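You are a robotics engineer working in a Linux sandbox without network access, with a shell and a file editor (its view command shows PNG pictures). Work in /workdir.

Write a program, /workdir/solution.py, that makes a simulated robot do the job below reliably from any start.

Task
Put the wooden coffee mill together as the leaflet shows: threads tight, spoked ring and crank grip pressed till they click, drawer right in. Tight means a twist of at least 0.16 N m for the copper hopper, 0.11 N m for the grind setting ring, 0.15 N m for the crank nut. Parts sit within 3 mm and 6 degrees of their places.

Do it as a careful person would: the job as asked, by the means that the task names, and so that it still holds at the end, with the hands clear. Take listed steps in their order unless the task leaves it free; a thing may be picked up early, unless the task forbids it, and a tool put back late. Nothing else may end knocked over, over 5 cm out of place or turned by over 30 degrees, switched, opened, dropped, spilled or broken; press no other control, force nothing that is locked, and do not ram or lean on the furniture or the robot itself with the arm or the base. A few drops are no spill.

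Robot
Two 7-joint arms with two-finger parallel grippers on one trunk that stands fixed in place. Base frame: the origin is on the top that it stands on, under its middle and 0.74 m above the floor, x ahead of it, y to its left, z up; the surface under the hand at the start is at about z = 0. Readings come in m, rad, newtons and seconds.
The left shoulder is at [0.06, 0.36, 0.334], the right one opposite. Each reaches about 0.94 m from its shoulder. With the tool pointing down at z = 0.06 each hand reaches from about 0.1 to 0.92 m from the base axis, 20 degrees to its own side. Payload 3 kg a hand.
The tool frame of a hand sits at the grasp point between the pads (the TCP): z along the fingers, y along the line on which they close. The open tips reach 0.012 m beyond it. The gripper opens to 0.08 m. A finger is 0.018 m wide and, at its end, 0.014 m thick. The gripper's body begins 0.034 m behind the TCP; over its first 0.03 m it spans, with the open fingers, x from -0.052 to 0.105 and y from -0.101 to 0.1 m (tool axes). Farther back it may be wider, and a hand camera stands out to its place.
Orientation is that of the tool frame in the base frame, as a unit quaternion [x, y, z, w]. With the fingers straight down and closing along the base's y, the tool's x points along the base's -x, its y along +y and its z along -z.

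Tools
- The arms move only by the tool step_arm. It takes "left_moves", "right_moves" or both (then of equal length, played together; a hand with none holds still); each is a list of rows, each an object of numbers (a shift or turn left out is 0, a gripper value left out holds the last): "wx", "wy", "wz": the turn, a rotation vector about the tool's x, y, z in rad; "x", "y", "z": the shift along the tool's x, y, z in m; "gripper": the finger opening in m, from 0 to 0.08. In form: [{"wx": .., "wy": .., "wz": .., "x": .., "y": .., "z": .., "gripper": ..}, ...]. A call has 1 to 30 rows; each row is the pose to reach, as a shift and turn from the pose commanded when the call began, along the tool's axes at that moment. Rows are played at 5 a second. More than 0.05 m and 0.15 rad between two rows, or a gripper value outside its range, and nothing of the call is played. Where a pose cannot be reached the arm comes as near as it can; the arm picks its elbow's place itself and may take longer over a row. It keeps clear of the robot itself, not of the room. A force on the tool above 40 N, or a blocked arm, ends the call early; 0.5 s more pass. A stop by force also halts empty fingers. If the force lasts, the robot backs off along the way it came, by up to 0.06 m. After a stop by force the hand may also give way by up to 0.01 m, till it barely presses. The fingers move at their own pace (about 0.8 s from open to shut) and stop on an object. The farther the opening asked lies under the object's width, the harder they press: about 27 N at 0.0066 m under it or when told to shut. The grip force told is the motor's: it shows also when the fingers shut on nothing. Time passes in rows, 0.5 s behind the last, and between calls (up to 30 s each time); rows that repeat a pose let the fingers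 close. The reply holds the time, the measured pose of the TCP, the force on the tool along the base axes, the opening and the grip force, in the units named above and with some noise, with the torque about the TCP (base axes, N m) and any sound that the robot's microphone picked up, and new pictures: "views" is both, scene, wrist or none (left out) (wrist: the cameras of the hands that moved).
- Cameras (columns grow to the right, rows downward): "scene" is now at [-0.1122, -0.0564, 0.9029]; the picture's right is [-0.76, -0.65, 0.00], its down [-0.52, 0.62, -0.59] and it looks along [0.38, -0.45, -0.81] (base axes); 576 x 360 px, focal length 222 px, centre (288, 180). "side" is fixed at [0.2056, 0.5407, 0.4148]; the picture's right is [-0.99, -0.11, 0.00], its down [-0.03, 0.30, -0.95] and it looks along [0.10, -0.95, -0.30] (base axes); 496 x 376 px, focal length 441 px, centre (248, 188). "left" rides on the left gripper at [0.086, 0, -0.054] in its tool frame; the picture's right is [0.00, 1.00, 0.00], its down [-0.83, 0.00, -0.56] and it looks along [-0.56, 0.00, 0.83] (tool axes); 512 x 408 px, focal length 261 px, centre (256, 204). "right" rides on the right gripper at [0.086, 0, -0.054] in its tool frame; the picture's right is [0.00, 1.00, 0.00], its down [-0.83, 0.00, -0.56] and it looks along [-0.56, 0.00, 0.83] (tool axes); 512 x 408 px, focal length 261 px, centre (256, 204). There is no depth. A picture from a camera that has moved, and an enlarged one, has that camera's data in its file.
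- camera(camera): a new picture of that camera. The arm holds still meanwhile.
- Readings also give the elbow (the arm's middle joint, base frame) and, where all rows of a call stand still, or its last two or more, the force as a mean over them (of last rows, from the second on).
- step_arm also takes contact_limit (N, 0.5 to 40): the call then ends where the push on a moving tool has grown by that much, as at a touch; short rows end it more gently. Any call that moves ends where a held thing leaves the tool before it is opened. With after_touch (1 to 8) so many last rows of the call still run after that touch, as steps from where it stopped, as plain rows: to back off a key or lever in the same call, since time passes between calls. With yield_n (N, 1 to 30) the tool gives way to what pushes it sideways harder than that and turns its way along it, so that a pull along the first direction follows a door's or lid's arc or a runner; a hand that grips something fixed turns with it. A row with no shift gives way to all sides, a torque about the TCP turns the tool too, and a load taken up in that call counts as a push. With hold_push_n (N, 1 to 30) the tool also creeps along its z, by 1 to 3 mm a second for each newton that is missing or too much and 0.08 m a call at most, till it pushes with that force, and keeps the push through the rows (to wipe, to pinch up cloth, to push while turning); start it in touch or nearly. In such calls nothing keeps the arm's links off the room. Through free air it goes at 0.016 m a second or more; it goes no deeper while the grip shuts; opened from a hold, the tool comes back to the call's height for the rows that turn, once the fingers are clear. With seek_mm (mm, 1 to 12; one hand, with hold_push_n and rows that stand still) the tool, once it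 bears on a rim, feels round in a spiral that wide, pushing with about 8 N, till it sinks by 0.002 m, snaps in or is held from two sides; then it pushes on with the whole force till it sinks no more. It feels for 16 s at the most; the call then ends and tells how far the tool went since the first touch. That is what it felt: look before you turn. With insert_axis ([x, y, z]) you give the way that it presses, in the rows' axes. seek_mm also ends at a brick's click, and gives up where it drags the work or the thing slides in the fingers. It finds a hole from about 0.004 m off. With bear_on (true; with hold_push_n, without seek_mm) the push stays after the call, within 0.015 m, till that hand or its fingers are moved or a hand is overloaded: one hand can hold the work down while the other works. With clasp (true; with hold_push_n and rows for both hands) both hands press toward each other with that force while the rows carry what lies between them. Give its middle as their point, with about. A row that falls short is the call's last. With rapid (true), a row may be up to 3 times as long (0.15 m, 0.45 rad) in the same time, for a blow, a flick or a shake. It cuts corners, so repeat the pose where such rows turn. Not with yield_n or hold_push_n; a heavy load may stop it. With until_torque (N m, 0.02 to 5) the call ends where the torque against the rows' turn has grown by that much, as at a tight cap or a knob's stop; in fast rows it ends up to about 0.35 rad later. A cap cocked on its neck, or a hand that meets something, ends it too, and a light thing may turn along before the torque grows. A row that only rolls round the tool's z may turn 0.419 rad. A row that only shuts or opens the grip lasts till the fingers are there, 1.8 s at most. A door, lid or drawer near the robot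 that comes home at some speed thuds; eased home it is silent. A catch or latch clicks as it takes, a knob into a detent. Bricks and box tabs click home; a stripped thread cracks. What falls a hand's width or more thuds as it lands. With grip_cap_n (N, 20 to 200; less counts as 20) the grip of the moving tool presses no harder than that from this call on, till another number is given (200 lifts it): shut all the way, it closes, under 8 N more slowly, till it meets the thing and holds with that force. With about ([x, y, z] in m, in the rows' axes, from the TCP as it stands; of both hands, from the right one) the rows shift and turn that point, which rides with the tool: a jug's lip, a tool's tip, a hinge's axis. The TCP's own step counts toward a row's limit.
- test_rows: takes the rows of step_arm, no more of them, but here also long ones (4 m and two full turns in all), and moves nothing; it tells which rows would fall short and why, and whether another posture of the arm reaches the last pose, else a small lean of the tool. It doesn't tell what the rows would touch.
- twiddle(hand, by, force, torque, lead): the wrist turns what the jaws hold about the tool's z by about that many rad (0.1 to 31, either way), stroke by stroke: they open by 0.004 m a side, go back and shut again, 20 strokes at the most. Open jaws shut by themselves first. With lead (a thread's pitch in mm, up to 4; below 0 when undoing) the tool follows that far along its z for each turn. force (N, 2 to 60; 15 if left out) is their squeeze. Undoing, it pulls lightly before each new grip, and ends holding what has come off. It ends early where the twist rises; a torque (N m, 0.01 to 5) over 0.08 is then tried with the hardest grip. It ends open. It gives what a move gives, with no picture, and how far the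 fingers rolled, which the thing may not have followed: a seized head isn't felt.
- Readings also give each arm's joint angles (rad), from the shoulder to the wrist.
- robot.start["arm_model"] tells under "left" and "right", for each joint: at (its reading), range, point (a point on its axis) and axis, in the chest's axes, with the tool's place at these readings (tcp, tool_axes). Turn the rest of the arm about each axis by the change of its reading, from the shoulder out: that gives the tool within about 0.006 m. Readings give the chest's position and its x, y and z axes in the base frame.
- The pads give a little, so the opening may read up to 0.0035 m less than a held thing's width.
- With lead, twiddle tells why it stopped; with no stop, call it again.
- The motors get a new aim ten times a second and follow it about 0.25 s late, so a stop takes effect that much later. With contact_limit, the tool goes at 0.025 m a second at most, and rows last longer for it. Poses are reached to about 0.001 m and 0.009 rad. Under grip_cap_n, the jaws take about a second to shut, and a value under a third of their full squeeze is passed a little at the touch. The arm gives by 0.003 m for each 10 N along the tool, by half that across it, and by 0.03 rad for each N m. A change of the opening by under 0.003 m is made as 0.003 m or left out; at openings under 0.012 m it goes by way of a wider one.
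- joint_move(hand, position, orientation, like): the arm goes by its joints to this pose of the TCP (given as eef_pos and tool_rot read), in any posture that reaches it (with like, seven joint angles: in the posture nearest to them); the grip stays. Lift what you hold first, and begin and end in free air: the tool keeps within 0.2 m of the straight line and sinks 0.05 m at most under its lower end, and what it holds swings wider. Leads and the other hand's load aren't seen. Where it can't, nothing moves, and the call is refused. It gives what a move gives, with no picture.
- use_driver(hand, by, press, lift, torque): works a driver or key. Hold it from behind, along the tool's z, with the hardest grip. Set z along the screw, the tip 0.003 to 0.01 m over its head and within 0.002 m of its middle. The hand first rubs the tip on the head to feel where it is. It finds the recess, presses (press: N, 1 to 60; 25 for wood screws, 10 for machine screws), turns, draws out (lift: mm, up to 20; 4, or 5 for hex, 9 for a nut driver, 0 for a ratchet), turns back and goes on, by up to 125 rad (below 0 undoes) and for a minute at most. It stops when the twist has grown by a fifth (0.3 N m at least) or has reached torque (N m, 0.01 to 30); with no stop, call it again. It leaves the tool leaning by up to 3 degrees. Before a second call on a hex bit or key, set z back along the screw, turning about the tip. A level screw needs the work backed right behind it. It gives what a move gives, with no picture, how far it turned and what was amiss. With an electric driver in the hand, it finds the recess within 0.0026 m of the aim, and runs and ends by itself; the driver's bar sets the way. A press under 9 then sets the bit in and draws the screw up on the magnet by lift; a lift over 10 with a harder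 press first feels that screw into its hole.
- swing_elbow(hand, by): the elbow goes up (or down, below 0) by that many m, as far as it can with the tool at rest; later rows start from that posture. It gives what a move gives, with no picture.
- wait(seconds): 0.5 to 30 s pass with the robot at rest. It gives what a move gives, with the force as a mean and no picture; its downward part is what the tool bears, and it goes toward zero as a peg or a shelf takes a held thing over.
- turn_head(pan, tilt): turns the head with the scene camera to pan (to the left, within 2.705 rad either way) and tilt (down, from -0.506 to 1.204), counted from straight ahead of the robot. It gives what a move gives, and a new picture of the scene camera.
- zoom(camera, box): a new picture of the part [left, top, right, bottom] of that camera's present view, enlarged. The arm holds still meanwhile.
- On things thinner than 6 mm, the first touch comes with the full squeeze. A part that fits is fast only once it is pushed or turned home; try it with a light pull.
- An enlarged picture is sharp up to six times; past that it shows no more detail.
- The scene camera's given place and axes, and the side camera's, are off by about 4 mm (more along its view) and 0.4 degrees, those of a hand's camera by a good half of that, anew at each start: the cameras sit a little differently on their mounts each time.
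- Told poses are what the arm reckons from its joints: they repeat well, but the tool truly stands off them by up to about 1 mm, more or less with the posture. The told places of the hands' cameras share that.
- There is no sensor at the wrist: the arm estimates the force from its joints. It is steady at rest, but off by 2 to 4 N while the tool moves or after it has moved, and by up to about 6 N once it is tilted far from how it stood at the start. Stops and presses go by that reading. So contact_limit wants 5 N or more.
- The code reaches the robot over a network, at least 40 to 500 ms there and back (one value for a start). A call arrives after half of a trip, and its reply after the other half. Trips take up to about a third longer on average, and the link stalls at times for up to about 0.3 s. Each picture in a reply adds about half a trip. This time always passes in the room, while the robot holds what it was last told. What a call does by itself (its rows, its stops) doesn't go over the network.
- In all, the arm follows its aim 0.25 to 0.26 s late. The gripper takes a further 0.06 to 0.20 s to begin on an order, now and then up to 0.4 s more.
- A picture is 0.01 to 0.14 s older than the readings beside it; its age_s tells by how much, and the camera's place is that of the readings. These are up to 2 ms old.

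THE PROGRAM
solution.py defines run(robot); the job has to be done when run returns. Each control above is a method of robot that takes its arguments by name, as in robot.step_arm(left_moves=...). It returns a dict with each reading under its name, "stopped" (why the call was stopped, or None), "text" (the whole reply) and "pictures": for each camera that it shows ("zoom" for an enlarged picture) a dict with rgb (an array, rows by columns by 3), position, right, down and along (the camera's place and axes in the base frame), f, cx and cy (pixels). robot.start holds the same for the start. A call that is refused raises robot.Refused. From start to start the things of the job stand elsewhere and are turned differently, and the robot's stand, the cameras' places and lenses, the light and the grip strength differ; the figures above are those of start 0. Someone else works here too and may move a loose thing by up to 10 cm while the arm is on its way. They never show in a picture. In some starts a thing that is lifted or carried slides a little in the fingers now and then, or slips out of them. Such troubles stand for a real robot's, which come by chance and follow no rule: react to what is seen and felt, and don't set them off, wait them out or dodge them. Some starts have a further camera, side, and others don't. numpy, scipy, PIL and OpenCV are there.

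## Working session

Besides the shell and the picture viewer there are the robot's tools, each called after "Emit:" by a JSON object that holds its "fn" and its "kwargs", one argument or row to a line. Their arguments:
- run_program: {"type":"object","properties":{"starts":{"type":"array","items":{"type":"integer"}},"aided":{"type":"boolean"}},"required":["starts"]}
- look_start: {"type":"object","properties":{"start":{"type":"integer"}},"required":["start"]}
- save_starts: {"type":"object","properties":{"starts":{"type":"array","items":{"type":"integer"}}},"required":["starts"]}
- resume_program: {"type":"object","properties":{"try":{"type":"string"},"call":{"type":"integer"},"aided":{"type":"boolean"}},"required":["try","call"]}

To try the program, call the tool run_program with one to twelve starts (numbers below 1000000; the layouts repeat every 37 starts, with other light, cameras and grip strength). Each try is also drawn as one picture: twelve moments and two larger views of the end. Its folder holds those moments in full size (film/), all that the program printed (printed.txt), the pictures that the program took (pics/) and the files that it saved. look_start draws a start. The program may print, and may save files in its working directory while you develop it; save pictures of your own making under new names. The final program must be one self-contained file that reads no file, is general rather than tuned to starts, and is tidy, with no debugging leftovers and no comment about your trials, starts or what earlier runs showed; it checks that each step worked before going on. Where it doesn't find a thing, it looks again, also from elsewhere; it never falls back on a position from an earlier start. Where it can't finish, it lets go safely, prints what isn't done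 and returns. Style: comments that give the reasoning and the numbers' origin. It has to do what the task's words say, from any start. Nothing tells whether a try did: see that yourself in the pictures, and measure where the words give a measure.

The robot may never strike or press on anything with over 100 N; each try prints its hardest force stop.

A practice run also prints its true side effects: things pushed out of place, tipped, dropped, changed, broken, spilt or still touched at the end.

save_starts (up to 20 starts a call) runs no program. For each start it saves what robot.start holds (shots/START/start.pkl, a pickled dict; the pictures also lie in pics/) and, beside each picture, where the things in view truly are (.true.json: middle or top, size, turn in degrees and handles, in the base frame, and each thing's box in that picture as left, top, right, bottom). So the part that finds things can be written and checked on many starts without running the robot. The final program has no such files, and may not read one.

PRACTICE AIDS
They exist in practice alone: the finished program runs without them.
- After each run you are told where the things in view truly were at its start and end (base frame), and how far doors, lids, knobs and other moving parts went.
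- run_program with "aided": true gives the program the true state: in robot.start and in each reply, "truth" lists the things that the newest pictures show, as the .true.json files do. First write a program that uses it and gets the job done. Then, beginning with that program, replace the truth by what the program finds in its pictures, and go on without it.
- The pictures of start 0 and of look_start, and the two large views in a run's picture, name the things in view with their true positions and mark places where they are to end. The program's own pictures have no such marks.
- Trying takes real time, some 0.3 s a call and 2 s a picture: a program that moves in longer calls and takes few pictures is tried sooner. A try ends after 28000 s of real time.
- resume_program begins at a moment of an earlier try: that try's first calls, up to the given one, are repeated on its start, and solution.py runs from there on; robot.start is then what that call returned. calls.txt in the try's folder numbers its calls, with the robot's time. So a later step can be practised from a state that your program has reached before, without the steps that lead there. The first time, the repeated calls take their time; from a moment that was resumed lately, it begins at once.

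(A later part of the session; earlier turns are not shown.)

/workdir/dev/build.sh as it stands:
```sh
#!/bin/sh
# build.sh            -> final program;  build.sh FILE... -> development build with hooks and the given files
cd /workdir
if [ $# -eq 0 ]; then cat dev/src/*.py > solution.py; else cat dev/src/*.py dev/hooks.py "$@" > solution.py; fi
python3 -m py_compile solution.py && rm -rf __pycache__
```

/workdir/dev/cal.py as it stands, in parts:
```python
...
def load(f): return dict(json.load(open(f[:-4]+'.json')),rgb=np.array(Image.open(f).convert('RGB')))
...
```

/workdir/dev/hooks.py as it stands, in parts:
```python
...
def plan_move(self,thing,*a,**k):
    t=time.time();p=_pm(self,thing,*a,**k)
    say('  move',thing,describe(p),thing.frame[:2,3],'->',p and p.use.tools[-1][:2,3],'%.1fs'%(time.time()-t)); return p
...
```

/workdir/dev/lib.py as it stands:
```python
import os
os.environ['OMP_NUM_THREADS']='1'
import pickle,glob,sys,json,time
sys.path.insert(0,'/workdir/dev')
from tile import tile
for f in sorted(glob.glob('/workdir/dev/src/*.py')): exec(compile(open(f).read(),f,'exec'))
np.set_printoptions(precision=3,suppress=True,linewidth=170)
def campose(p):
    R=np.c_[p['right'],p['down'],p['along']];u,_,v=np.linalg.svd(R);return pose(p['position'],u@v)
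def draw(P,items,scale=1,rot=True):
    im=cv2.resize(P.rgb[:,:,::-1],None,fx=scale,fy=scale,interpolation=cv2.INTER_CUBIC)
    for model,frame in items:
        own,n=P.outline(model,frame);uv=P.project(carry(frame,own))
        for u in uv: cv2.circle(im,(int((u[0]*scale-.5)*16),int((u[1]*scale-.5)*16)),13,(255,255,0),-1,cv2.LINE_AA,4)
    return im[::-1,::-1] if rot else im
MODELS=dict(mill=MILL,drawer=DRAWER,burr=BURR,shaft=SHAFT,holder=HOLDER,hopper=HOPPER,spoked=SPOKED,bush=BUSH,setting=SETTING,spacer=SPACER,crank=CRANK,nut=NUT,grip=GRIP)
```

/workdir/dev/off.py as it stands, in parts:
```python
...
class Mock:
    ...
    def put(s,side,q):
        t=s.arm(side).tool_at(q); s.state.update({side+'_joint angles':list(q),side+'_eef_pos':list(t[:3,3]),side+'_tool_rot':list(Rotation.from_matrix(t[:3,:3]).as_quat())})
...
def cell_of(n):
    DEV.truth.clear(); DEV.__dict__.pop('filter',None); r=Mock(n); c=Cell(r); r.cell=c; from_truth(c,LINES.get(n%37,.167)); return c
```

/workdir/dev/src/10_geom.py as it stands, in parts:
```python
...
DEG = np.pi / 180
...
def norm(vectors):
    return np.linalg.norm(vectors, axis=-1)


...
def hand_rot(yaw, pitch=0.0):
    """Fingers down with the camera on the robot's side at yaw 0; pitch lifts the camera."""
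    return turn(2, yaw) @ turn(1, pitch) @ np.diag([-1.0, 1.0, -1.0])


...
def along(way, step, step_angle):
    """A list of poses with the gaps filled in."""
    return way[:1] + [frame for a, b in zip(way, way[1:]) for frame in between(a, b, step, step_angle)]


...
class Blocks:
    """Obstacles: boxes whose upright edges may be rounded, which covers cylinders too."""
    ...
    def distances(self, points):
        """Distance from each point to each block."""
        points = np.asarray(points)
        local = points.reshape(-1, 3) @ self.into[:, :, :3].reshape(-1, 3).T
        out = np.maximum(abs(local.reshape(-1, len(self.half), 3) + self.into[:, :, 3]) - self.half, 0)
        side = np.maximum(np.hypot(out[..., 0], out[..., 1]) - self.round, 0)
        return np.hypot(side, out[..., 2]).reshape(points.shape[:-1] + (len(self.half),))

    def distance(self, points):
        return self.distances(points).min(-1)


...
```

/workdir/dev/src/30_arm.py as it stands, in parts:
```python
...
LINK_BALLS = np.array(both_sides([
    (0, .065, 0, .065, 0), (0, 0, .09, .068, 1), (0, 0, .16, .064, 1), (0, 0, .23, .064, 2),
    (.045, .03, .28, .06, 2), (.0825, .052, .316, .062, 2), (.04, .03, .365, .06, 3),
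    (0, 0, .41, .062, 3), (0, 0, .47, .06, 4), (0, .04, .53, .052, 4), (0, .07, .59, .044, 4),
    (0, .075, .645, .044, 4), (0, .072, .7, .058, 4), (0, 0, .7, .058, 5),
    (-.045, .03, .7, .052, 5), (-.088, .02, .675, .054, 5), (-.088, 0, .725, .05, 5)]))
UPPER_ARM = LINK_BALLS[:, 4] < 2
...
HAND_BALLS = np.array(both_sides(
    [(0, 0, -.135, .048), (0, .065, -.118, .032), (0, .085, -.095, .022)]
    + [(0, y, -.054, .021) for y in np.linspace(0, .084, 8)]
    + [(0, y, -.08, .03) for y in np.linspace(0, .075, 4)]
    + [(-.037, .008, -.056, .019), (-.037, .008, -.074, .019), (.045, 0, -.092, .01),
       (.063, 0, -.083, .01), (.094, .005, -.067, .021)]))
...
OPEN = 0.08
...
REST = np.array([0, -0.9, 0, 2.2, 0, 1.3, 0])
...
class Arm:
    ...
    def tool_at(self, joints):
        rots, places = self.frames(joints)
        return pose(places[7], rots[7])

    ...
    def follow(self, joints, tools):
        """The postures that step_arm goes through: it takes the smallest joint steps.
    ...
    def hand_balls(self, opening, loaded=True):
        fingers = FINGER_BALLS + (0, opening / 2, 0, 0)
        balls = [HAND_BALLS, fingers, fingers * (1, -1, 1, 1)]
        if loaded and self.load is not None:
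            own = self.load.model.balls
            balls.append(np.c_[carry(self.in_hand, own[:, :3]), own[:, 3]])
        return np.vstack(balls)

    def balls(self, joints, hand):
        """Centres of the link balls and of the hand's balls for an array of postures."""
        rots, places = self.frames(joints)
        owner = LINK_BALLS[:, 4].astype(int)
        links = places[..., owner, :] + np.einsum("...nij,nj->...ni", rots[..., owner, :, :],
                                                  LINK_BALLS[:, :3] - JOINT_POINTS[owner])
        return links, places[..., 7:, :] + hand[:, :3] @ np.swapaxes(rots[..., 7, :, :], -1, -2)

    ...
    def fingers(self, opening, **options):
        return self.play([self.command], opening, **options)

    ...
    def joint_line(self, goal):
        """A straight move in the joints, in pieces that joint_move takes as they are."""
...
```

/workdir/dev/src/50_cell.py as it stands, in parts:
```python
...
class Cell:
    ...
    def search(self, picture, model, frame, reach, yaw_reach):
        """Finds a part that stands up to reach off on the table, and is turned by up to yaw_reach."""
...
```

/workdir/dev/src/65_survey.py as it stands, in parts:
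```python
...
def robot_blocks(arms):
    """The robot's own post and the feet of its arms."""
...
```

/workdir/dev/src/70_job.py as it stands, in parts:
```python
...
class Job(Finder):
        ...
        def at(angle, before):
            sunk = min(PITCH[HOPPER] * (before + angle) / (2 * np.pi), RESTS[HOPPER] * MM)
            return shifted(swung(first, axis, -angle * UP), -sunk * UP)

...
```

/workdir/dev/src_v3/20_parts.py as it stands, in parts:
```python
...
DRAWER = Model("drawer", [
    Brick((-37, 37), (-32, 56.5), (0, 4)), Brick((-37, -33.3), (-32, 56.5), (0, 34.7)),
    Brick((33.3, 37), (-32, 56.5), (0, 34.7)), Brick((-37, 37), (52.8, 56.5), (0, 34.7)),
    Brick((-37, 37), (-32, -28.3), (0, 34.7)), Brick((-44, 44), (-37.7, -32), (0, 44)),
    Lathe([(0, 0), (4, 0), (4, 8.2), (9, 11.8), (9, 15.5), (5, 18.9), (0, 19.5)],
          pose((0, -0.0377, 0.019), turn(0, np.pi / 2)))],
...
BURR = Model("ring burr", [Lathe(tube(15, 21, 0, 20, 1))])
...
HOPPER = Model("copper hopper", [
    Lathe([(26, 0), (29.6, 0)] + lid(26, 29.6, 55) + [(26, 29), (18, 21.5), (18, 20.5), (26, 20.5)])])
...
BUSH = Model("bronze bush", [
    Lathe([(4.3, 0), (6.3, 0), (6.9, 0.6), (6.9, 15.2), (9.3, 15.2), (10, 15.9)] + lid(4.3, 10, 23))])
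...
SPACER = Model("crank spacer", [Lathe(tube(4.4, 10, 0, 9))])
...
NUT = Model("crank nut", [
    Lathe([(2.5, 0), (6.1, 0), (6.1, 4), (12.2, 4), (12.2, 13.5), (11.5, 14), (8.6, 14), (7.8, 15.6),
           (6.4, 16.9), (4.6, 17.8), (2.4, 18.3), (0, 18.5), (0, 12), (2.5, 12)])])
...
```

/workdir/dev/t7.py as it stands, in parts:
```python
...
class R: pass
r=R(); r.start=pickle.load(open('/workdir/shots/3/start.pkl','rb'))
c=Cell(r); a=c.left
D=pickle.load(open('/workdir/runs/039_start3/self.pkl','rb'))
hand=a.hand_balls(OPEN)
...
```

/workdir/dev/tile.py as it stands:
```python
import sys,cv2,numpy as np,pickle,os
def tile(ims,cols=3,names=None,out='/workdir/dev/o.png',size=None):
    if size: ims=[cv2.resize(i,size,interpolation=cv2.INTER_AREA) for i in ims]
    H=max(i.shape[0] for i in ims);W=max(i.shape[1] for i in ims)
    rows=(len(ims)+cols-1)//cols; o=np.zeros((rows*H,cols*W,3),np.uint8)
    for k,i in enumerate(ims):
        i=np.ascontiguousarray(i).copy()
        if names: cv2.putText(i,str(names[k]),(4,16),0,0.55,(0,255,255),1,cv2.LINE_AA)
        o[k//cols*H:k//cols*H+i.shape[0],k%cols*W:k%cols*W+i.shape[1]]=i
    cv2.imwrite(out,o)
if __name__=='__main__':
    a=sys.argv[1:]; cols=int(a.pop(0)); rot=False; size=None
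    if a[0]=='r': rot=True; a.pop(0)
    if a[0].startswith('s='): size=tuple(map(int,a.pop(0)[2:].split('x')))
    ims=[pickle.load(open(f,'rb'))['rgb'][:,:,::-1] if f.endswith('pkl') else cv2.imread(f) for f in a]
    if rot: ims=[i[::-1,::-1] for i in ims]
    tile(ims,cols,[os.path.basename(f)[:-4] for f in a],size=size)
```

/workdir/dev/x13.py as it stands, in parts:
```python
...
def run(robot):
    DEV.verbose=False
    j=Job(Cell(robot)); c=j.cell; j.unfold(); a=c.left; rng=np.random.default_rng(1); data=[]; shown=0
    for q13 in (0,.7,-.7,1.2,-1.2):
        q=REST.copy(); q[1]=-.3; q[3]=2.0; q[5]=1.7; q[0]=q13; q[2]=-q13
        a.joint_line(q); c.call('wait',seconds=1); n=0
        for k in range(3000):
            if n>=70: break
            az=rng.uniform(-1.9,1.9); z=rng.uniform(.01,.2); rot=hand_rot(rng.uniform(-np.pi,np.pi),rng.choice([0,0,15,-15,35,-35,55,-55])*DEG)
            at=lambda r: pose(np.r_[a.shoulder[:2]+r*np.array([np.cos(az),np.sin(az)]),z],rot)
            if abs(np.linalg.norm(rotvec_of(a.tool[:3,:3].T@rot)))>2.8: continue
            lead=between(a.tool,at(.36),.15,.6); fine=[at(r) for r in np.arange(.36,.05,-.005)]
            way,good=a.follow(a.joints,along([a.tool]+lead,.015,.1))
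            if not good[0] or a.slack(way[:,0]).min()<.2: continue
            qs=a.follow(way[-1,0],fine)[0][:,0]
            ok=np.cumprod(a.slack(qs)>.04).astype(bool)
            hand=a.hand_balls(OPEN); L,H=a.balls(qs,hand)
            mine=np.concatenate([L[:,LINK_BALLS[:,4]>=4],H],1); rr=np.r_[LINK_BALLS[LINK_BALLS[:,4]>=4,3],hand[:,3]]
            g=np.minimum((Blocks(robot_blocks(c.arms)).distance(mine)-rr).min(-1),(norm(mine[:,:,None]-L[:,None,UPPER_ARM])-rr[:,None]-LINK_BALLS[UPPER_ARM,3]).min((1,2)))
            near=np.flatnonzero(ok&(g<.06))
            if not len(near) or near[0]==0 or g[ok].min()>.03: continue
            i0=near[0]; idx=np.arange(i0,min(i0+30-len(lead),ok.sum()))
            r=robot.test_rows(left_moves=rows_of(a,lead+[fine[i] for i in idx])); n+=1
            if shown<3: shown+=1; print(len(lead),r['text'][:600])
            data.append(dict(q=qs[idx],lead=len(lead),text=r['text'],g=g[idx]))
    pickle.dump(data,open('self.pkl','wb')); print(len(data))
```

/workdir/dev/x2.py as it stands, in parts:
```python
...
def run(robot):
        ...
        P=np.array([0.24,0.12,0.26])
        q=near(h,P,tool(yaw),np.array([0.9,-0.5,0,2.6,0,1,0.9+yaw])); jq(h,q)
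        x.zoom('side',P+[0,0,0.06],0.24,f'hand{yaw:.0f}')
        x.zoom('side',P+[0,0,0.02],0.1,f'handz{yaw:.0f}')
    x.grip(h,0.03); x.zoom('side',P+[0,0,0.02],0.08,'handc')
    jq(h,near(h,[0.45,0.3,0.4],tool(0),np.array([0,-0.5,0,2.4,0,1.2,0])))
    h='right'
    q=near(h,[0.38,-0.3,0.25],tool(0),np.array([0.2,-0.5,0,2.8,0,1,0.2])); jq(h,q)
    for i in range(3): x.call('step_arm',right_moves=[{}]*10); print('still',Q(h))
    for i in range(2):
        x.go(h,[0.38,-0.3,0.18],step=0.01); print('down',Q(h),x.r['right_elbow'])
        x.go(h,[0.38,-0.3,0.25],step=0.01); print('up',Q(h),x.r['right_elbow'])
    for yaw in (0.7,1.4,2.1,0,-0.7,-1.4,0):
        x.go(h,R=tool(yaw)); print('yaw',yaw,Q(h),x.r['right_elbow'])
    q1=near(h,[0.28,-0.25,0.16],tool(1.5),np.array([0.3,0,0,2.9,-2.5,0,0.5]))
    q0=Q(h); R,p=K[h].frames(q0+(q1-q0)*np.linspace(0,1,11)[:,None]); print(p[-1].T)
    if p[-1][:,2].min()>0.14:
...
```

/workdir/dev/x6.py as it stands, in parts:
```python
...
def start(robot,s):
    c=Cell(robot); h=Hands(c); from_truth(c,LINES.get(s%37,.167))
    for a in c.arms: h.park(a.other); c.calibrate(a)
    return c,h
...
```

```bash
cd /workdir/dev; cat > t8.py <<'E'
from lib import *
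class R: pass
r=R(); r.start=pickle.load(open('/workdir/shots/3/start.pkl','rb'))
c=Cell(r); a=c.left
free,hit=pickle.load(open('self.pkl','rb'))
hand=a.hand_balls(OPEN); own=LINK_BALLS[:,4]
rows=[]
for q in hit:
    L,H=a.balls(q,hand); P=np.vstack([H,L[own>=4]]); rr=np.r_[hand[:,3],LINK_BALLS[own>=4,3]]
    loc=np.vstack([hand[:,:3],LINK_BALLS[own>=4,:3]])
    d=Blocks(robot_blocks(c.arms)[2:]).distances(P)-rr[:,None]; i,b=np.unravel_index(d.argmin(),d.shape)
    u=(norm(P[:,None]-L[UPPER_ARM])-rr[:,None]-LINK_BALLS[UPPER_ARM,3]); j,k=np.unravel_index(u.argmin(),u.shape)
    rel=(P[i]-np.r_[a.shoulder[:2],0])*1e3
    rows.append((tuple((loc[i]*1e3).round().astype(int)),d.min()*1e3,b,rel[2],np.arctan2(rel[1],rel[0])/DEG,u.min()*1e3,tuple((loc[j]*1e3).round().astype(int)),k,q[3]))
for r in sorted(rows,key=lambda r:(r[0][0],abs(r[0][1]),r[0][2],r[3])): print(str(r[0]).replace('np.int64','').replace('(','').replace(')',''),'g %.0f b%d z %.0f az %.0f | up %.0f'%r[1:6],'k%d q4 %.2f'%r[7:])
E
python3 t8.py | awk '{printf "%s;  ", $0; if (NR%2==0) print ""}'
```

```text
-37, 8, -56 g -8 b1 z 80 az 62 | up 35 k0 q4 2.83;  -37, 8, -56 g -15 b1 z 81 az 62 | up 63 k0 q4 2.95;  
-4, -47, 6 g -7 b1 z 13 az -66 | up 65 k3 q4 2.85;  -4, 47, 6 g -7 b1 z 19 az 84 | up 68 k0 q4 2.93;  
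-4, 47, 6 g 7 b1 z 21 az 75 | up -20 k0 q4 3.00;  -4, 47, 6 g 7 b0 z 24 az 43 | up 40 k0 q4 2.79;  
-4, -47, 6 g -7 b1 z 29 az 69 | up 29 k0 q4 2.90;  -4, -47, 6 g -3 b1 z 30 az 105 | up 71 k2 q4 2.94;  
-4, -47, 6 g 21 b0 z 30 az 41 | up 59 k0 q4 2.92;  -4, -47, 6 g 6 b1 z 32 az 52 | up 77 k2 q4 2.90;  
-4, 47, 6 g -7 b1 z 33 az 63 | up 41 k0 q4 2.79;  -4, -47, 6 g 17 b1 z 56 az -56 | up 23 k0 q4 2.90;  
-4, -47, 6 g 3 b1 z 59 az 53 | up 71 k2 q4 2.94;  -4, -47, 6 g 26 b0 z 80 az -29 | up 18 k0 q4 2.93;  
-4, -47, 6 g -7 b1 z 81 az 62 | up 68 k2 q4 2.96;  -4, -47, 6 g 26 b0 z 89 az -2 | up 67 k2 q4 2.97;  
-4, -47, 6 g 20 b0 z 97 az 29 | up 17 k0 q4 2.90;  -4, 47, 6 g 4 b1 z 108 az 118 | up 39 k0 q4 2.94;  
-4, 47, 6 g 10 b1 z 110 az 52 | up 66 k2 q4 2.98;  -4, 47, 6 g 11 b1 z 117 az 124 | up 33 k0 q4 2.93;  
-4, -47, 6 g 24 b0 z 122 az 28 | up 51 k0 q4 2.97;  -4, -47, 6 g 16 b0 z 125 az 49 | up 65 k2 q4 2.98;  
-4, 47, 6 g 13 b0 z 127 az 81 | up 19 k0 q4 2.90;  -4, 47, 6 g 17 b0 z 133 az 71 | up 27 k0 q4 2.85;  
-4, -47, 6 g 20 b0 z 141 az 46 | up 66 k2 q4 2.97;  -4, -47, 6 g 18 b0 z 145 az 59 | up 22 k0 q4 2.96;  
-4, -47, 6 g 11 b0 z 148 az 104 | up 18 k0 q4 2.92;  -4, 47, 6 g 17 b0 z 157 az 23 | up 19 k0 q4 2.96;  
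-4, 47, 6 g -2 b0 z 173 az 51 | up 10 k0 q4 2.96;  -4, 47, 6 g -7 b0 z 178 az 66 | up 20 k0 q4 2.92;  
0, -54, -14 g -10 b1 z 20 az 59 | up 38 k0 q4 2.86;  0, -54, -14 g -10 b1 z 25 az 76 | up 58 k3 q4 2.88;  
0, 54, -14 g 22 b1 z 73 az -54 | up 60 k1 q4 2.95;  0, -54, -14 g 11 b1 z 89 az -57 | up 73 k3 q4 2.93;  
0, 57, -26 g -1 b1 z 43 az 58 | up 75 k2 q4 2.91;  0, -72, -54 g -11 b1 z 48 az 62 | up 61 k3 q4 2.89;  
0, -72, -54 g -6 b1 z 97 az 61 | up 37 k3 q4 2.96;  0, -72, 700 g 1 b0 z 216 az -19 | up 43 k1 q4 2.96;  
0, -72, 700 g 11 b0 z 216 az -41 | up 21 k3 q4 2.92;  0, -72, 700 g 2 b0 z 220 az 24 | up 17 k0 q4 2.99;  
0, 72, 700 g 1 b0 z 239 az 1 | up 14 k0 q4 2.99;  0, 72, 700 g 15 b0 z 243 az -39 | up -6 k3 q4 2.97;  
0, 72, 700 g 16 b0 z 244 az 1 | up -6 k0 q4 2.96;  0, -72, 700 g 13 b0 z 246 az 31 | up -3 k3 q4 2.99;  
0, -72, 700 g 10 b0 z 259 az 53 | up -29 k0 q4 2.99;  0, -72, 700 g 41 b0 z 302 az 83 | up -25 k0 q4 2.97;  
0, -72, 700 g 52 b0 z 331 az 57 | up -31 k0 q4 2.98;  0, -75, -80 g 16 b1 z 123 az -47 | up 12 k3 q4 2.99;  
0, -75, 645 g 37 b0 z 284 az 101 | up -6 k0 q4 2.92;  0, 84, -54 g -3 b1 z 46 az 54 | up 75 k2 q4 2.92;  
0, -84, -54 g -15 b1 z 48 az 60 | up 71 k1 q4 2.92;  0, 84, -54 g 24 b0 z 56 az -3 | up 26 k3 q4 2.92;  
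0, 84, -54 g -15 b1 z 56 az 63 | up 68 k1 q4 2.94;  0, -84, -54 g -7 b1 z 57 az 64 | up 41 k1 q4 2.95;  
0, -84, -54 g 0 b1 z 59 az 49 | up 53 k3 q4 2.90;  0, 84, -54 g -5 b1 z 72 az 131 | up 49 k0 q4 2.83;  
0, 84, -54 g 28 b0 z 74 az -4 | up 53 k0 q4 2.89;  0, -84, -54 g 14 b0 z 82 az 39 | up 50 k1 q4 2.97;  
0, -84, -54 g 28 b1 z 84 az -58 | up 77 k2 q4 2.90;  0, -84, -54 g 13 b1 z 84 az -61 | up 74 k2 q4 2.92;  
0, -84, -54 g 25 b0 z 90 az -29 | up 57 k0 q4 2.93;  0, 84, -54 g 16 b0 z 92 az 29 | up 43 k1 q4 2.99;  
0, 84, -54 g -15 b1 z 103 az 66 | up 5 k0 q4 2.88;  0, 84, -54 g 17 b0 z 104 az 27 | up 18 k0 q4 3.00;  
0, 84, -54 g 25 b0 z 104 az -32 | up 55 k1 q4 2.96;  0, -84, -54 g -3 b1 z 105 az -60 | up 3 k3 q4 2.91;  
0, 84, -54 g -4 b1 z 114 az 81 | up -16 k0 q4 2.94;  0, 84, -54 g 23 b0 z 118 az 2 | up -4 k0 q4 3.00;  
0, -84, -54 g 25 b0 z 122 az 26 | up 34 k0 q4 2.98;  0, 84, -54 g 26 b0 z 126 az -21 | up 30 k3 q4 2.99;  
0, -84, -54 g 27 b0 z 130 az -8 | up 61 k1 q4 2.98;  0, 84, -54 g 12 b0 z 134 az 70 | up -7 k0 q4 2.92;  
0, -84, -54 g 27 b0 z 144 az -50 | up 8 k3 q4 2.97;  0, -84, -54 g 15 b0 z 189 az 62 | up 8 k0 q4 2.98;  
0, -85, -95 g 3 b1 z 92 az -52 | up 33 k3 q4 2.92;  0, -85, -95 g -20 b1 z 95 az 66 | up -14 k0 q4 2.98;  
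0, -85, -95 g 20 b0 z 107 az -27 | up 52 k1 q4 2.94;  0, -85, -95 g 20 b0 z 109 az -16 | up 52 k3 q4 2.89;  
4, 47, 6 g 1 b1 z 17 az -51 | up 76 k2 q4 2.91;  4, -47, 6 g 10 b1 z 18 az 47 | up 46 k3 q4 2.84;  
4, 47, 6 g -6 b1 z 20 az 93 | up 68 k0 q4 2.90;  4, -47, 6 g 17 b0 z 26 az -12 | up 77 k2 q4 2.90;  
4, -47, 6 g -2 b1 z 27 az -71 | up 80 k2 q4 2.88;  4, -47, 6 g 7 b1 z 28 az 49 | up 48 k3 q4 2.86;  
4, -47, 6 g 15 b1 z 38 az 43 | up 54 k0 q4 2.90;  4, 47, 6 g -4 b1 z 41 az 116 | up 57 k0 q4 2.85;  
4, 47, 6 g 26 b0 z 49 az -22 | up 77 k2 q4 2.90;  4, 47, 6 g -6 b1 z 52 az 97 | up 69 k2 q4 2.95;  
4, -47, 6 g -6 b1 z 66 az 59 | up 70 k2 q4 2.95;  4, 47, 6 g -7 b1 z 68 az 72 | up 30 k0 q4 2.94;  
4, -47, 6 g 1 b1 z 70 az -69 | up 41 k3 q4 2.89;  4, 47, 6 g 25 b0 z 72 az -16 | up 35 k0 q4 2.89;  
4, 47, 6 g 27 b0 z 78 az -22 | up 74 k0 q4 2.92;  4, 47, 6 g 23 b0 z 94 az 8 | up 40 k0 q4 2.95;  
4, 47, 6 g 31 b0 z 94 az -39 | up 63 k3 q4 2.95;  4, 47, 6 g 19 b1 z 94 az -45 | up 54 k3 q4 2.94;  
4, -47, 6 g 26 b0 z 95 az -2 | up 63 k3 q4 2.94;  4, -47, 6 g 3 b1 z 98 az -57 | up 34 k3 q4 2.91;  
4, 47, 6 g -2 b1 z 100 az 118 | up 73 k2 q4 2.93;  4, 47, 6 g -0 b1 z 105 az 88 | up 66 k2 q4 2.97;  
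4, 47, 6 g 20 b1 z 107 az -54 | up 36 k3 q4 2.97;  4, -47, 6 g 10 b1 z 109 az 52 | up 21 k0 q4 2.90;  
4, 47, 6 g 24 b0 z 110 az 10 | up 52 k0 q4 2.96;  4, 47, 6 g 26 b0 z 118 az -22 | up 37 k3 q4 2.94;  
4, 47, 6 g 18 b0 z 119 az 43 | up 59 k3 q4 2.97;  4, 47, 6 g 28 b0 z 126 az -48 | up 31 k3 q4 2.94;  
4, -47, 6 g 30 b0 z 128 az -40 | up 54 k3 q4 2.95;  4, -47, 6 g 29 b0 z 129 az -42 | up 54 k0 q4 2.95;  
4, -47, 6 g 18 b0 z 139 az 39 | up 37 k0 q4 2.98;  4, -47, 6 g 29 b0 z 139 az -16 | up 56 k3 q4 2.96;  
4, -47, 6 g 18 b0 z 140 az 60 | up 57 k3 q4 2.99;  4, 47, 6 g 27 b0 z 144 az -21 | up 56 k3 q4 2.95;  
4, -47, 6 g 28 b0 z 146 az -58 | up 63 k3 q4 2.95;  4, 47, 6 g 15 b0 z 155 az 58 | up 19 k3 q4 2.99;  
4, 47, 6 g 23 b0 z 158 az -20 | up 20 k3 q4 2.98;  4, 47, 6 g 13 b0 z 164 az -3 | up 27 k0 q4 3.00;  
94, -5, -67 g 13 b0 z 119 az 5 | up 19 k3 q4 2.99;  94, 5, -67 g 16 b0 z 129 az -21 | up 7 k0 q4 2.97;  
94, -5, -67 g 14 b0 z 140 az 21 | up 79 k2 q4 2.89;  94, 5, -67 g 15 b0 z 150 az 7 | up 76 k2 q4 2.91;  
94, -5, -67 g 14 b0 z 155 az 44 | up 55 k0 q4 2.91;  94, -5, -67 g 19 b0 z 198 az 19 | up 68 k3 q4 2.95;  
94, -5, -67 g 14 b0 z 203 az 62 | up 60 k3 q4 2.97;  94, 5, -67 g 9 b0 z 209 az 19 | up 50 k0 q4 2.99;  
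94, -5, -67 g 23 b0 z 221 az -2 | up 61 k3 q4 2.96;  94, 5, -67 g 28 b0 z 234 az -63 | up 39 k3 q4 2.95;  
94, -5, -67 g 14 b0 z 235 az 52 | up 49 k0 q4 2.99;  94, 5, -67 g 13 b0 z 243 az 91 | up 27 k0 q4 2.99;  
94, -5, -67 g 13 b0 z 253 az 88 | up 22 k0 q4 2.99;  94, -5, -67 g 14 b0 z 266 az -42 | up 42 k3 q4 2.99;  
94, -5, -67 g 14 b0 z 276 az -4 | up 17 k0 q4 2.98;  
```

```bash
cd /workdir/dev; cat off.py | head -40; cat feas.py | head -50; cat ../runs/037_start13/pics/$(ls ../runs/037_start13/pics | grep -E "right.json" | tail -1)
```

```text
# offline harness: a Cell from a start's truth with a kinematic stand-in for the robot
from lib import *
exec(compile(open('/workdir/dev/hooks.py').read(),'hooks','exec'))
LINES={0:-.033,2:-.033,11:-.033,29:-.033,5:-.133,13:-.133,6:.117,9:.117,10:.117,23:.117,35:.117,12:.067,17:.067,18:.067,20:.067,32:.067,33:.067}
class Mock:
    class Refused(Exception): pass
    def __init__(s,n):
        s.start=pickle.load(open(f'/workdir/shots/{n}/start.pkl','rb'))
        s.start['truth']=[t for cam in('left','right','side','scene') if os.path.exists(f'/workdir/shots/{n}/pics/000_{cam}.true.json') for t in json.load(open(f'/workdir/shots/{n}/pics/000_{cam}.true.json'))['things']]
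        s.state={k:v for k,v in s.start.items() if k.startswith(('left_','right_'))}; s.state.update(stopped=None,text='',pictures={}); s.calls=0; s.worst=1
    def arm(s,side): return getattr(s.cell,side)
    def put(s,side,q):
        t=s.arm(side).tool_at(q); s.state.update({side+'_joint angles':list(q),side+'_eef_pos':list(t[:3,3]),side+'_tool_rot':list(Rotation.from_matrix(t[:3,:3]).as_quat())})
    def joint_move(s,hand,position,orientation,like): s.put(hand,np.array(like)); return dict(s.state)
    def step_arm(s,**kw):
        for side in('left','right'):
            rows=kw.get(side+'_moves')
            if not rows: continue
            a=s.arm(side); assert len(rows)<=30
            tools=[a.command@pose([r.get(k,0) for k in 'xyz'],Rotation.from_rotvec([r.get('w'+k,0) for k in 'xyz']).as_matrix()) for r in rows]
            fine=[t for p,q in zip([a.command]+tools,tools) for t in between(p,q,.012,.06)]
            way,good=a.follow(a.joints,fine)
            gap=a.link_gap(way[:,0],s.cell.blocks(),a.other.joints).min()
            if not good[0] or gap<.004: say('!!! MOCK bad line',side,good[0],'gap %.3f'%gap,tools[-1][:3,3],traceback.extract_stack(limit=7)[0].name,traceback.extract_stack(limit=6)[0].name,traceback.extract_stack(limit=5)[0].name)
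            s.put(side,way[-1,0])
            for r in rows:
                if 'gripper' in r: s.state[side+'_width']=r['gripper'] if r['gripper']>0 else getattr(a,'mock_width',0)
        return dict(s.state)
def cell_of(n):
    DEV.truth.clear(); DEV.__dict__.pop('filter',None); r=Mock(n); c=Cell(r); r.cell=c; from_truth(c,LINES.get(n%37,.167)); return c
from off import *
Hands.locate=lambda s,t,a,*k,**kw: None
Hands.see_load=lambda s,a: None
Hands.see_mill=lambda s,a: None
_co=Hands.close_on
def close_on(s,t,a,h,tool): a.mock_width=h.width; _co(s,t,a,h,tool)
Hands.close_on=close_on
def see_square(s): s.inspect(s.cell.arms); s.square=np.random.uniform(-.7,.7)
Job.see_square=see_square
def see_crank(s,arms): s.inspect(arms); return yaw_of(s.cell.fitted[s.cell.things[CRANK]])
Job.see_crank=see_crank
_sc=Job.stop_crank
def stop_crank(s,a):
    w=_sc(s,a); cr=s.cell.things[CRANK]; d=-w.tools[1][:3,2]; s.note_fitted(cr,upright(0,0,0,np.arctan2(d[1],d[0])+.3-yaw_of(s.cell.mill.frame))@SEATS[CRANK]@DROOP); say('post',w.arm.side,'cost %.1f'%w.cost,w.tools[1][:3,2],w.tools[1][2,0]); return w
Job.stop_crank=stop_crank
Job.press=lambda s,a:None; Job.see_guide=lambda s,a:np.zeros(3); Job.clicked=lambda s:True; Job.twiddle=lambda s,*a:None
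_st=Job.screw_by_strokes
def st(s,a):
    try:_st(s,a)
    except Trouble: pass
Job.screw_by_strokes=st
DEV.verbose=False
for n in map(int,sys.argv[1:]):
    print('=== start',n); t0=time.time(); c=cell_of(n); j=Job(c)
    try:
        miss=[m.name for m,t in c.things.items() if t.frame is None]
        if miss: print('unknown',miss)
        for m in SEATS:
            if c.things[m].frame is not None: j.fit(c.things[m])
        j.press_ring()
        for a in c.arms: a.park()
        print('RESULT',n,'ok %.0fs'%(time.time()-t0),DEV.n,'calls')
    except Exception as e:
        print('RESULT',n,'FAIL',repr(e),'%.0fs'%(time.time()-t0))
        if not isinstance(e,Trouble): traceback.print_exc(file=sys.stdout)
    DEV.n=0
{"position": [0.1383, -0.4535, 0.2075], "right": [0.3553, 0.9348, 0.003], "down": [0.8872, -0.3363, -0.316], "along": [-0.2943, 0.1149, -0.9488], "f": 261.3, "cx": 256.0, "cy": 204.0, "age_s": 0.017}
```

```bash
cd /workdir/dev; cat > t8.py <<'E'
from lib import *
class R: pass
r=R(); r.start=pickle.load(open('/workdir/shots/3/start.pkl','rb'))
c=Cell(r); a=c.left
free,hit=pickle.load(open('self.pkl','rb'))
own=LINK_BALLS[:,4]
hand=a.hand_balls(OPEN)
def prep(Q):
    L,H=a.balls(Q,hand); return L,H
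Lh,Hh=prep(hit); Lf,Hf=prep(free)
nH=len(HAND_BALLS); cam=hand[:,0]>.04; fing=np.arange(len(hand))>=nH
def gap(p,L,H):
    dx,dy,rf,rh,rc,rl,ru,ruh,bx,by,bz,br,zs=p
    P=np.concatenate([H,L[:,own>=4]],1)-np.r_[a.shoulder[:2],0]
    rr=np.r_[hand[:,3]+np.where(cam,rc,np.where(fing,rf,rh)),LINK_BALLS[own>=4,3]+rl]
    col=np.sqrt((P[...,0]-dx)**2+(P[...,1]-dy)**2+np.maximum(P[...,2]-zs,0)**2)-.075-rr
    foot=norm(P-(bx,by,bz))-br-rr
    up=(norm(P[:,:,None]+np.r_[a.shoulder[:2],0]-L[:,None,UPPER_ARM])-LINK_BALLS[UPPER_ARM,3]).min(2)-np.r_[hand[:,3]+ruh,LINK_BALLS[own>=4,3]+ru]
    return np.stack([col.min(1),foot.min(1),up.min(1)],1)
def res(p): return np.r_[gap(p,Lh,Hh).min(1)+.0025,np.minimum(gap(p,Lf,Hf).min(1),0)]*1e3
p0=np.array([0,0,.02,.02,.014,.005,-.01,-.01,-.02,0,.05,.08,.27])
s=least_squares(res,p0,loss='soft_l1',f_scale=2,x_scale=.01); print((s.x*1e3).round(0)); g=gap(s.x,Lh,Hh); print(np.sort(g.min(1)*1e3).round(0).astype(int)); print(np.bincount(g.argmin(1))); print(np.sort(gap(s.x,Lf,Hf).min(1)*1e3)[:30].round(0))
E
python3 t8.py
```

```text
[  8.  -7.  18.  17.   8. -23. -25. -11. -50. -19.  71. 101. 232.]
[-24 -22 -21 -19 -18 -16 -13 -13 -12 -12 -12 -10  -9  -9  -8  -7  -6  -6  -6  -6  -5  -5  -5  -5  -5  -5  -5  -5  -4  -4  -4  -4  -4  -4  -3  -3  -3  -3  -3  -3  -3  -3
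  -3  -3  -3  -2  -2  -2  -2  -2  -2  -2  -2  -2  -2  -2  -2  -2  -2  -2  -2  -2  -1  -1  -1  -1  -1  -1  -1  -1  -1  -1  -1  -1  -1  -1  -1  -1  -1   0   0   0   0   0
   0   0   0   0   0   0   0   0   1   1   1   1   1   1   1   1   1   1   1   1   1   1   1   2   2   2   2   2   2   2   2   2   2   2   2   2   3   3   3   3   3   4
   4   6   6   7  19]
[117   9   5]
[-27. -19. -18. -16. -15. -13. -12. -10.  -9.  -9.  -7.  -7.  -7.  -7.  -5.  -5.  -5.  -5.  -4.  -4.  -4.  -3.  -2.  -2.  -2.  -2.  -1.  -1.  -1.  -1.]
```

```bash
cd /workdir; python3 - <<'E'
s=open('dev/x13.py').read()
s=s.replace("a=c.left;","a=c.right;").replace("left_moves","right_moves").replace("for q13 in (0,.7,-.7,1.2,-1.2):","for q13,op in ((0,.08),(0,.03),(.6,.08),(.6,.03),(-.6,.08),(-.6,.03)):")
s=s.replace("a.joint_line(q);","a.joint_line(q); a.fingers(op);").replace("hand=a.hand_balls(OPEN)","hand=a.hand_balls(op)").replace("g=g[idx])","g=g[idx],op=op)").replace("if shown<3","if shown<0")
s=s.replace("z=rng.uniform(.01,.2); rot=hand_rot(rng.uniform(-np.pi,np.pi),rng.choice([0,0,15,-15,35,-35,55,-55])*DEG)","z=rng.uniform(.01,.13); p=rng.choice([0,15,-15,35,-35,55,-55])*DEG; rot=hand_rot(az+rng.normal(0,.9)+np.pi*(p<0),-p if 0 else p)")
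s=s.replace("if n>=70","if n>=90")
open('dev/x13.py','w').write(s)
E
cd dev; python3 -c "
from lib import *
print(hand_rot(0,55*DEG))"; cd ..; sed -i 's/np.pi\*(p<0)/np.pi*(p<0)/' dev/x13.py; dev/build.sh dev/x13.py
```

```text
[[-0.574  0.    -0.819]
 [ 0.     1.     0.   ]
 [ 0.819  0.    -0.574]]
```

Emit:
{"fn": "run_program", "kwargs": {
  "starts": [13],
  "aided": true
}}

```text
start 13: the program ran to its end; ended at 220 s after 562 calls; force stops 0; side effects: none; picture: runs/040_start13/film.png
truly, at the start (base frame, m): wooden coffee mill middle [0.427, -0.416, 0.04], turned -87.0 degrees; grounds drawer middle [0.096, -0.571, 0.022], turned 110.0 degrees; ring burr middle [0.226, -0.571, 0.01], turned 165.0 degrees; burr shaft middle [0.461, -0.542, 0.066], turned -118.0 degrees; bronze bush middle [0.207, -0.479, 0.012], turned 120.0 degrees; crank spacer middle [0.299, -0.505, 0.004], turned -154.0 degrees; mill crank middle [0.305, -0.301, 0.012], turned 69.0 degrees; copper hopper middle [0.216, -0.325, 0.028], turned 118.0 degrees; spoked bearing ring middle [0.41, -0.169, 0.01], turned -174.0 degrees; grind setting ring middle [0.409, -0.295, 0.01], turned -147.0 degrees; crank nut middle [0.13, -0.445, 0.009], turned 68.0 degrees; crank grip middle [0.214, -0.174, 0.014], turned 85.0 degrees; mesh filter middle [0.44, -0.05, 0.032], turned -90.0 degrees; walnut post middle [0.475, 0.13, 0.074], turned -90.0 degrees; leaflet middle [0.624, 0.135, 0.133], turned -90.0 degrees; teal dripper middle [0.31, -0.061, 0.033], turned -90.0 degrees
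truly, at the end (base frame, m): wooden coffee mill middle [0.427, -0.416, 0.04], turned -87.0 degrees; grounds drawer middle [0.096, -0.571, 0.022], turned 110.0 degrees; ring burr middle [0.226, -0.571, 0.01], turned 165.0 degrees; burr shaft middle [0.461, -0.542, 0.066], turned -118.0 degrees; bronze bush middle [0.207, -0.479, 0.012], turned 120.0 degrees; crank spacer middle [0.299, -0.505, 0.004], turned -154.0 degrees; mill crank middle [0.305, -0.301, 0.012], turned 69.0 degrees; copper hopper middle [0.216, -0.325, 0.028], turned 118.0 degrees; spoked bearing ring middle [0.41, -0.169, 0.01], turned -174.0 degrees; grind setting ring middle [0.409, -0.295, 0.01], turned -147.0 degrees; crank nut middle [0.13, -0.445, 0.009], turned 68.0 degrees; crank grip middle [0.214, -0.174, 0.014], turned 85.0 degrees; leaflet middle [0.622, -0.396, 0.133], turned -90.0 degrees
540
```

```bash
cd /workdir/dev; cat > t9.py <<'E'
from lib import *
import re,collections
class R: pass
r=R(); r.start=pickle.load(open('/workdir/shots/3/start.pkl','rb'))
c=Cell(r)
own=LINK_BALLS[:,4]; nH=len(HAND_BALLS)
def load(a,f):
    out={0:[],1:[]}
    for d in pickle.load(open(f,'rb')):
        m=re.search(r"row (\d+): ([^;]*);",d['text']); op=d.get('op',.08)
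        def add(k,q):
            L,H=a.balls(q,a.hand_balls(op)); o=np.r_[a.shoulder[:2],0]; out[k].append((L-o,H-o,op,a.side=='left',q*a.sign))
        if not m: add(0,d['q'][-1]); continue
        i=int(m[1])-1-d['lead']
        if 'body' not in m[2] or i<=0: continue
        add(1,d['q'][i]); add(0,d['q'][i-1])
    return out
A=load(c.left,'../runs/039_start3/self.pkl'); B=load(c.right,'../runs/040_start13/self.pkl')
pk=lambda k:[np.array(x) for x in zip(*(A[k]+B[k]))]
HIT,FREE=pk(1),pk(0); hand=c.left.hand_balls(.08); cam=hand[:,0]>.04; fing=np.arange(len(hand))>=nH
if __name__=='__main__':
  L,H,op,left,q=HIT; print(len(L))
  g=np.hypot(H[...,0],H[...,1])-.075-hand[:,3]; 
  grp=np.where(cam,2,np.where(fing,0,1))
  for side in(1,0):
   for o in(.08,.03):
    for G,n in enumerate(('finger','body','cam')):
      rows=[]
      for k in np.flatnonzero((left==side)&(op==o)):
        gg=g[k]-np.where(cam,.014,.024); i=gg.argmin()
        if grp[i]==G: rows.append((np.arctan2(H[k,i,1],H[k,i,0])/DEG,H[k,i,2]*1e3,g[k,i]*1e3))
      if rows:
        rows=np.array(rows); print('left' if side else 'right',o,n,len(rows))
        for lo,hi in((0,50),(50,100),(100,150),(150,400)):
          print('   z',lo,[ (lambda v:'%d..%d'%(v.min(),v.max()) if len(v) else '-')(rows[(rows[:,1]>=lo)&(rows[:,1]<hi)&(rows[:,0]>=a0)&(rows[:,0]<a0+45),2]) for a0 in(-135,-90,-45,0,45,90)])
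E
python3 t9.py | grep -v "\['-', '-', '-', '-', '-', '-'\]"
```

```text
474
left 0.08 finger 86
   z 0 ['-', '10..23', '16..26', '-2..21', '-9..30', '-5..28']
   z 50 ['-', '26..30', '22..31', '17..22', '15..17', '14..31']
   z 100 ['-', '27..28', '25..30', '18..23', '13..19', '10..32']
   z 150 ['-', '-', '12..22', '17..17', '-8..14', '-']
left 0.08 body 40
   z 0 ['-', '-', '-', '-', '14..14', '-']
   z 50 ['-', '-', '18..27', '14..27', '8..16', '-']
   z 100 ['-', '27..28', '19..29', '16..113', '10..119', '-']
   z 150 ['-', '-', '-', '103..103', '14..14', '-']
left 0.08 cam 5
   z 100 ['-', '-', '15..15', '12..14', '-', '-']
   z 150 ['-', '-', '14..14', '-', '-', '-']
right 0.08 finger 128
   z 0 ['-12..36', '11..47', '3..25', '11..29', '24..29', '-']
   z 50 ['13..42', '13..53', '16..25', '23..30', '25..28', '-']
   z 100 ['13..45', '14..22', '19..27', '23..30', '26..27', '-']
right 0.08 body 29
   z 50 ['-', '16..18', '15..20', '28..29', '23..27', '-']
   z 100 ['15..15', '23..108', '18..25', '25..25', '25..25', '-']
   z 150 ['51..51', '46..104', '-', '-', '-', '-']
right 0.08 cam 17
   z 100 ['-', '-', '-', '18..18', '15..15', '-']
   z 150 ['34..34', '0..9', '5..14', '9..19', '-', '-']
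right 0.03 finger 123
   z 0 ['2..33', '0..21', '12..26', '15..27', '20..23', '-']
   z 50 ['10..31', '11..64', '16..25', '24..28', '25..32', '-']
   z 100 ['13..15', '14..18', '16..24', '22..31', '25..28', '-']
right 0.03 body 46
   z 0 ['-', '-', '13..20', '26..29', '28..28', '-']
   z 50 ['14..29', '11..74', '12..23', '26..26', '-', '-']
   z 100 ['55..55', '20..55', '14..25', '15..28', '27..27', '-']
   z 150 ['-', '86..87', '-', '-', '-', '-']
```

```bash
cd /workdir/dev; cat > t8.py <<'E'
from t9 import *
def mir(D):
    L,H,op,left,q=D; s=np.where(left,1,-1)[:,None]; L=L.copy(); H=H.copy(); L[...,1]*=s; H[...,1]*=s; return L,H
Lh,Hh=mir(HIT); Lf,Hf=mir(FREE); W=own>=4
def gap(p,L,H,full=False):
    dx,dy,rf,rh,rc,rl,ru,ruh,bx,by,bz,br,zs=p
    P=np.concatenate([H,L[:,W]],1)
    rr=np.r_[hand[:,3]+np.where(cam,rc,np.where(fing,rf,rh)),LINK_BALLS[W,3]+rl]
    col=np.sqrt((P[...,0]-dx)**2+(P[...,1]-dy)**2+np.maximum(P[...,2]-zs,0)**2)-.075-rr
    foot=norm(P-(bx,by,bz))-br-rr
    up=(norm(P[:,:,None]-L[:,None,UPPER_ARM])-LINK_BALLS[UPPER_ARM,3]).min(2)-np.r_[hand[:,3]+ruh,LINK_BALLS[W,3]+ru]
    n=len(hand)
    return np.stack([col[:,:n].min(1),col[:,n:].min(1),foot.min(1),up[:,:n].min(1),up[:,n:].min(1)],1)
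def res(p):
    h=gap(p,Lh,Hh).min(1)+.002
    return np.r_[np.where(h>0,2*h,h*.7),np.minimum(gap(p,Lf,Hf).min(1),0)*.5]*1e3
p0=np.array([0.005,-.007,.02,.02,.01,.005,.0,-.0,-.04,0,.05,.09,.25])
s=least_squares(res,p0,loss='soft_l1',f_scale=4,x_scale=.01); print((s.x*1e3).round(0)); g=gap(s.x,Lh,Hh); print(np.percentile(g.min(1)*1e3,[0,2,10,25,50,75,90,95,98,100]).round(0)); print(np.bincount(g.argmin(1)))
for k in np.argsort(-g.min(1))[:14]: print((g[k]*1e3).round(0),HIT[3][k],HIT[4][k].round(2),(Hh[k,nH:].mean(0)*1e3).round(0))
E
python3 t8.py
```

```text
[  5.  -6.  23.  22.  10. -17. -19. -19. -69. -21.  75.  97. 250.]
[-29. -19.  -9.  -6.  -3.  -2.  -0.   0.   1.  13.]
[416   0  31   0  27]
[100.  62. 138. 161.  13.] True [ 0.12 -1.28  1.81  2.92  1.74  1.23  3.12] [ 77. 269.  64.]
[  6.  89.  17. 160.  41.] False [ 0.15 -0.86 -2.08  2.92 -0.72  1.08 -2.23] [ 83. 104.  56.]
[  4. 106.  21. 130.  38.] False [-0.33 -1.14 -1.88  2.9  -0.86  1.52 -2.14] [ 31. 120.  95.]
[ 36.  62.  61. 146.   4.] False [ 0.11 -0.95 -1.85  2.95 -1.27  1.38 -2.51] [ 32. 150.  48.]
[ 47.  77.  51. 134.   4.] False [-0.41 -1.11 -1.76  2.97 -1.08  1.34 -2.11] [ 27. 161.  82.]
[  3.  28.  56. 167.  16.] True [ 1.52  0.3  -0.69  2.99  1.17  0.74 -0.25] [102. 126.  22.]
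[ 26.  58.  67. 146.   2.] False [ 0.34 -0.82 -1.86  2.96 -1.22  1.26 -2.57] [ 56. 142.  47.]
[ 37.  68.  74. 136.   2.] False [ 0.19 -0.86 -1.74  2.97 -1.1   1.29 -2.48] [ 63. 140.  68.]
[ 17. 119.   2. 126.  80.] False [-0.83  0.47 -0.82  2.86  0.53  1.05 -0.39] [-35. 120.  41.]
[  1. 106.  17. 167.  54.] False [ 0.12 -0.84 -2.01  2.83 -1.03  1.51 -2.59] [-36. 129.  53.]
[  1.  86.   8. 128.  21.] False [ 0.11 -0.76 -1.76  2.92 -1.02  1.6  -2.73] [-32. 129.  91.]
[  1.  90.  44. 100.  85.] False [-0.22  0.06 -0.29  2.98 -0.35  1.05 -0.06] [ 79. 101.  85.]
[  1.  88.  34. 121.  72.] False [ 0.81 -0.02 -0.38  2.98  0.4   1.12  0.09] [  90. -104.  100.]
[ 32.  67.  74. 134.   1.] False [ 0.28 -0.84 -1.7   2.97 -1.13  1.33 -2.59] [ 67. 143.  71.]
```

```bash
cd /workdir/dev; cat > t10.py <<'E'
from off import *
own=LINK_BALLS[:,4]; W=own>=4
for n,m in((13,NUT),(0,DRAWER)):
    c=cell_of(n); a=c.right; j=Job(c)
    for x in c.arms: c.robot.put(x.side,REST); c.reply=dict(c.robot.state)
    if n==13:
        for mm in (DRAWER,BURR,BUSH,SPACER,HOPPER): c.things[mm].frame=None
    g=j.plan_move(c.things[m],[])
    way=a.follow(g.posture,along(g.tools,.02,.1))[0][:,0]
    for q in way:
        hand=a.hand_balls(.08); L,H=a.balls(q,hand); o=np.r_[a.shoulder[:2],0]
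        col=np.hypot(H[:,0]-o[0]-.005,H[:,1]-o[1]-.006)-hand[:,3]-.098+.013*(hand[:,0]>.04)
        up=(norm(L[W][:,None]-L[UPPER_ARM])-LINK_BALLS[UPPER_ARM,3]-LINK_BALLS[W,3][:,None]).min()
        print(q.round(2),(a.tool_at(q)[:3,3]*1e3).round(0),'col %.0f'%(col.min()*1e3),(hand[col.argmin(),:3]*1e3).round(0),'up %.0f'%(up*1e3))
E
python3 t10.py
```

```text
Traceback (most recent call last):
  File "/workdir/dev/t10.py", line 4, in <module>
    c=cell_of(n); a=c.right; j=Job(c)
  File "/workdir/dev/off.py", line 30, in cell_of
    DEV.truth.clear(); DEV.__dict__.pop('filter',None); r=Mock(n); c=Cell(r); r.cell=c; from_truth(c,LINES.get(n%37,.167)); return c
                                                                                        ~~~~~~~~~~^^^^^^^^^^^^^^^^^^^^^^^^
  File "hooks", line 89, in from_truth
KeyError: 'leaflet'
```

```bash
cd /workdir; ls shots | wc -l; ls runs | grep 033_ | wc -l; ls runs/033_start13 2>/dev/null | head -30 | tr '\n' ' '; python3 - <<'E'
import json,glob,os,pickle
from collections import defaultdict
T=defaultdict(dict)
for d in glob.glob('shots/*'):
    n=int(d.split('/')[1])%37
    for f in glob.glob(d+'/pics/*.true.json'):
        for t in json.load(open(f))['things']: T[n].setdefault(t['name'],t)
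names=['wooden coffee mill','grounds drawer','ring burr','burr shaft','bronze bush','crank spacer','mill crank','copper hopper','spoked bearing ring','grind setting ring','crank nut','crank grip','shaft holder','leaflet']
for n in range(37):
    m=[x for x in names if x not in T[n]]
    if m: print(n,m)
E
ls runs/037_start13/*.json runs/037_start13/pics/*true* 2>/dev/null | head -3
```

```text
37
12
calls.txt film film.png first.pkl pics printed.txt solution.py 8 ['bronze bush']
13 ['shaft holder']
30 ['crank nut']
```

```bash
cd /workdir; python3 - <<'E'
s=open('dev/x13.py').read()
s=s.replace("np.r_[a.shoulder[:2]+r*np.array","np.r_[r*np.array").replace("az=rng.uniform(-1.9,1.9); z=rng.uniform(.01,.13)","az=rng.uniform(-1.5,.7); z=rng.uniform(.01,.2)").replace("np.arange(.36,.05,-.005)","np.arange(.3,-.05,-.005)").replace("at(.36)","at(.3)")
s=s.replace("rng.normal(0,.9)","rng.normal(0,1.5)").replace("rng.choice([0,15,","rng.choice([0,0,0,15,")
s=s.replace("((0,.08),(0,.03),(.6,.08),(.6,.03),(-.6,.08),(-.6,.03))","((0,.08),(0,.03),(.6,.03),(-.6,.08))").replace("if n>=90","if n>=70")
a=s.index("            g=np.minimum((Blocks"); b=s.index("            near=")
s=s[:a]+"            g=(Blocks(robot_blocks(c.arms)[:2]).distance(mine)-rr).min(-1)\n"+s[b:]
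s=s.replace("g[ok].min()>.03","g[ok].min()>.01")
open('dev/x14.py','w').write(s)
E
dev/build.sh dev/x14.py
```

```text
(no output)
```

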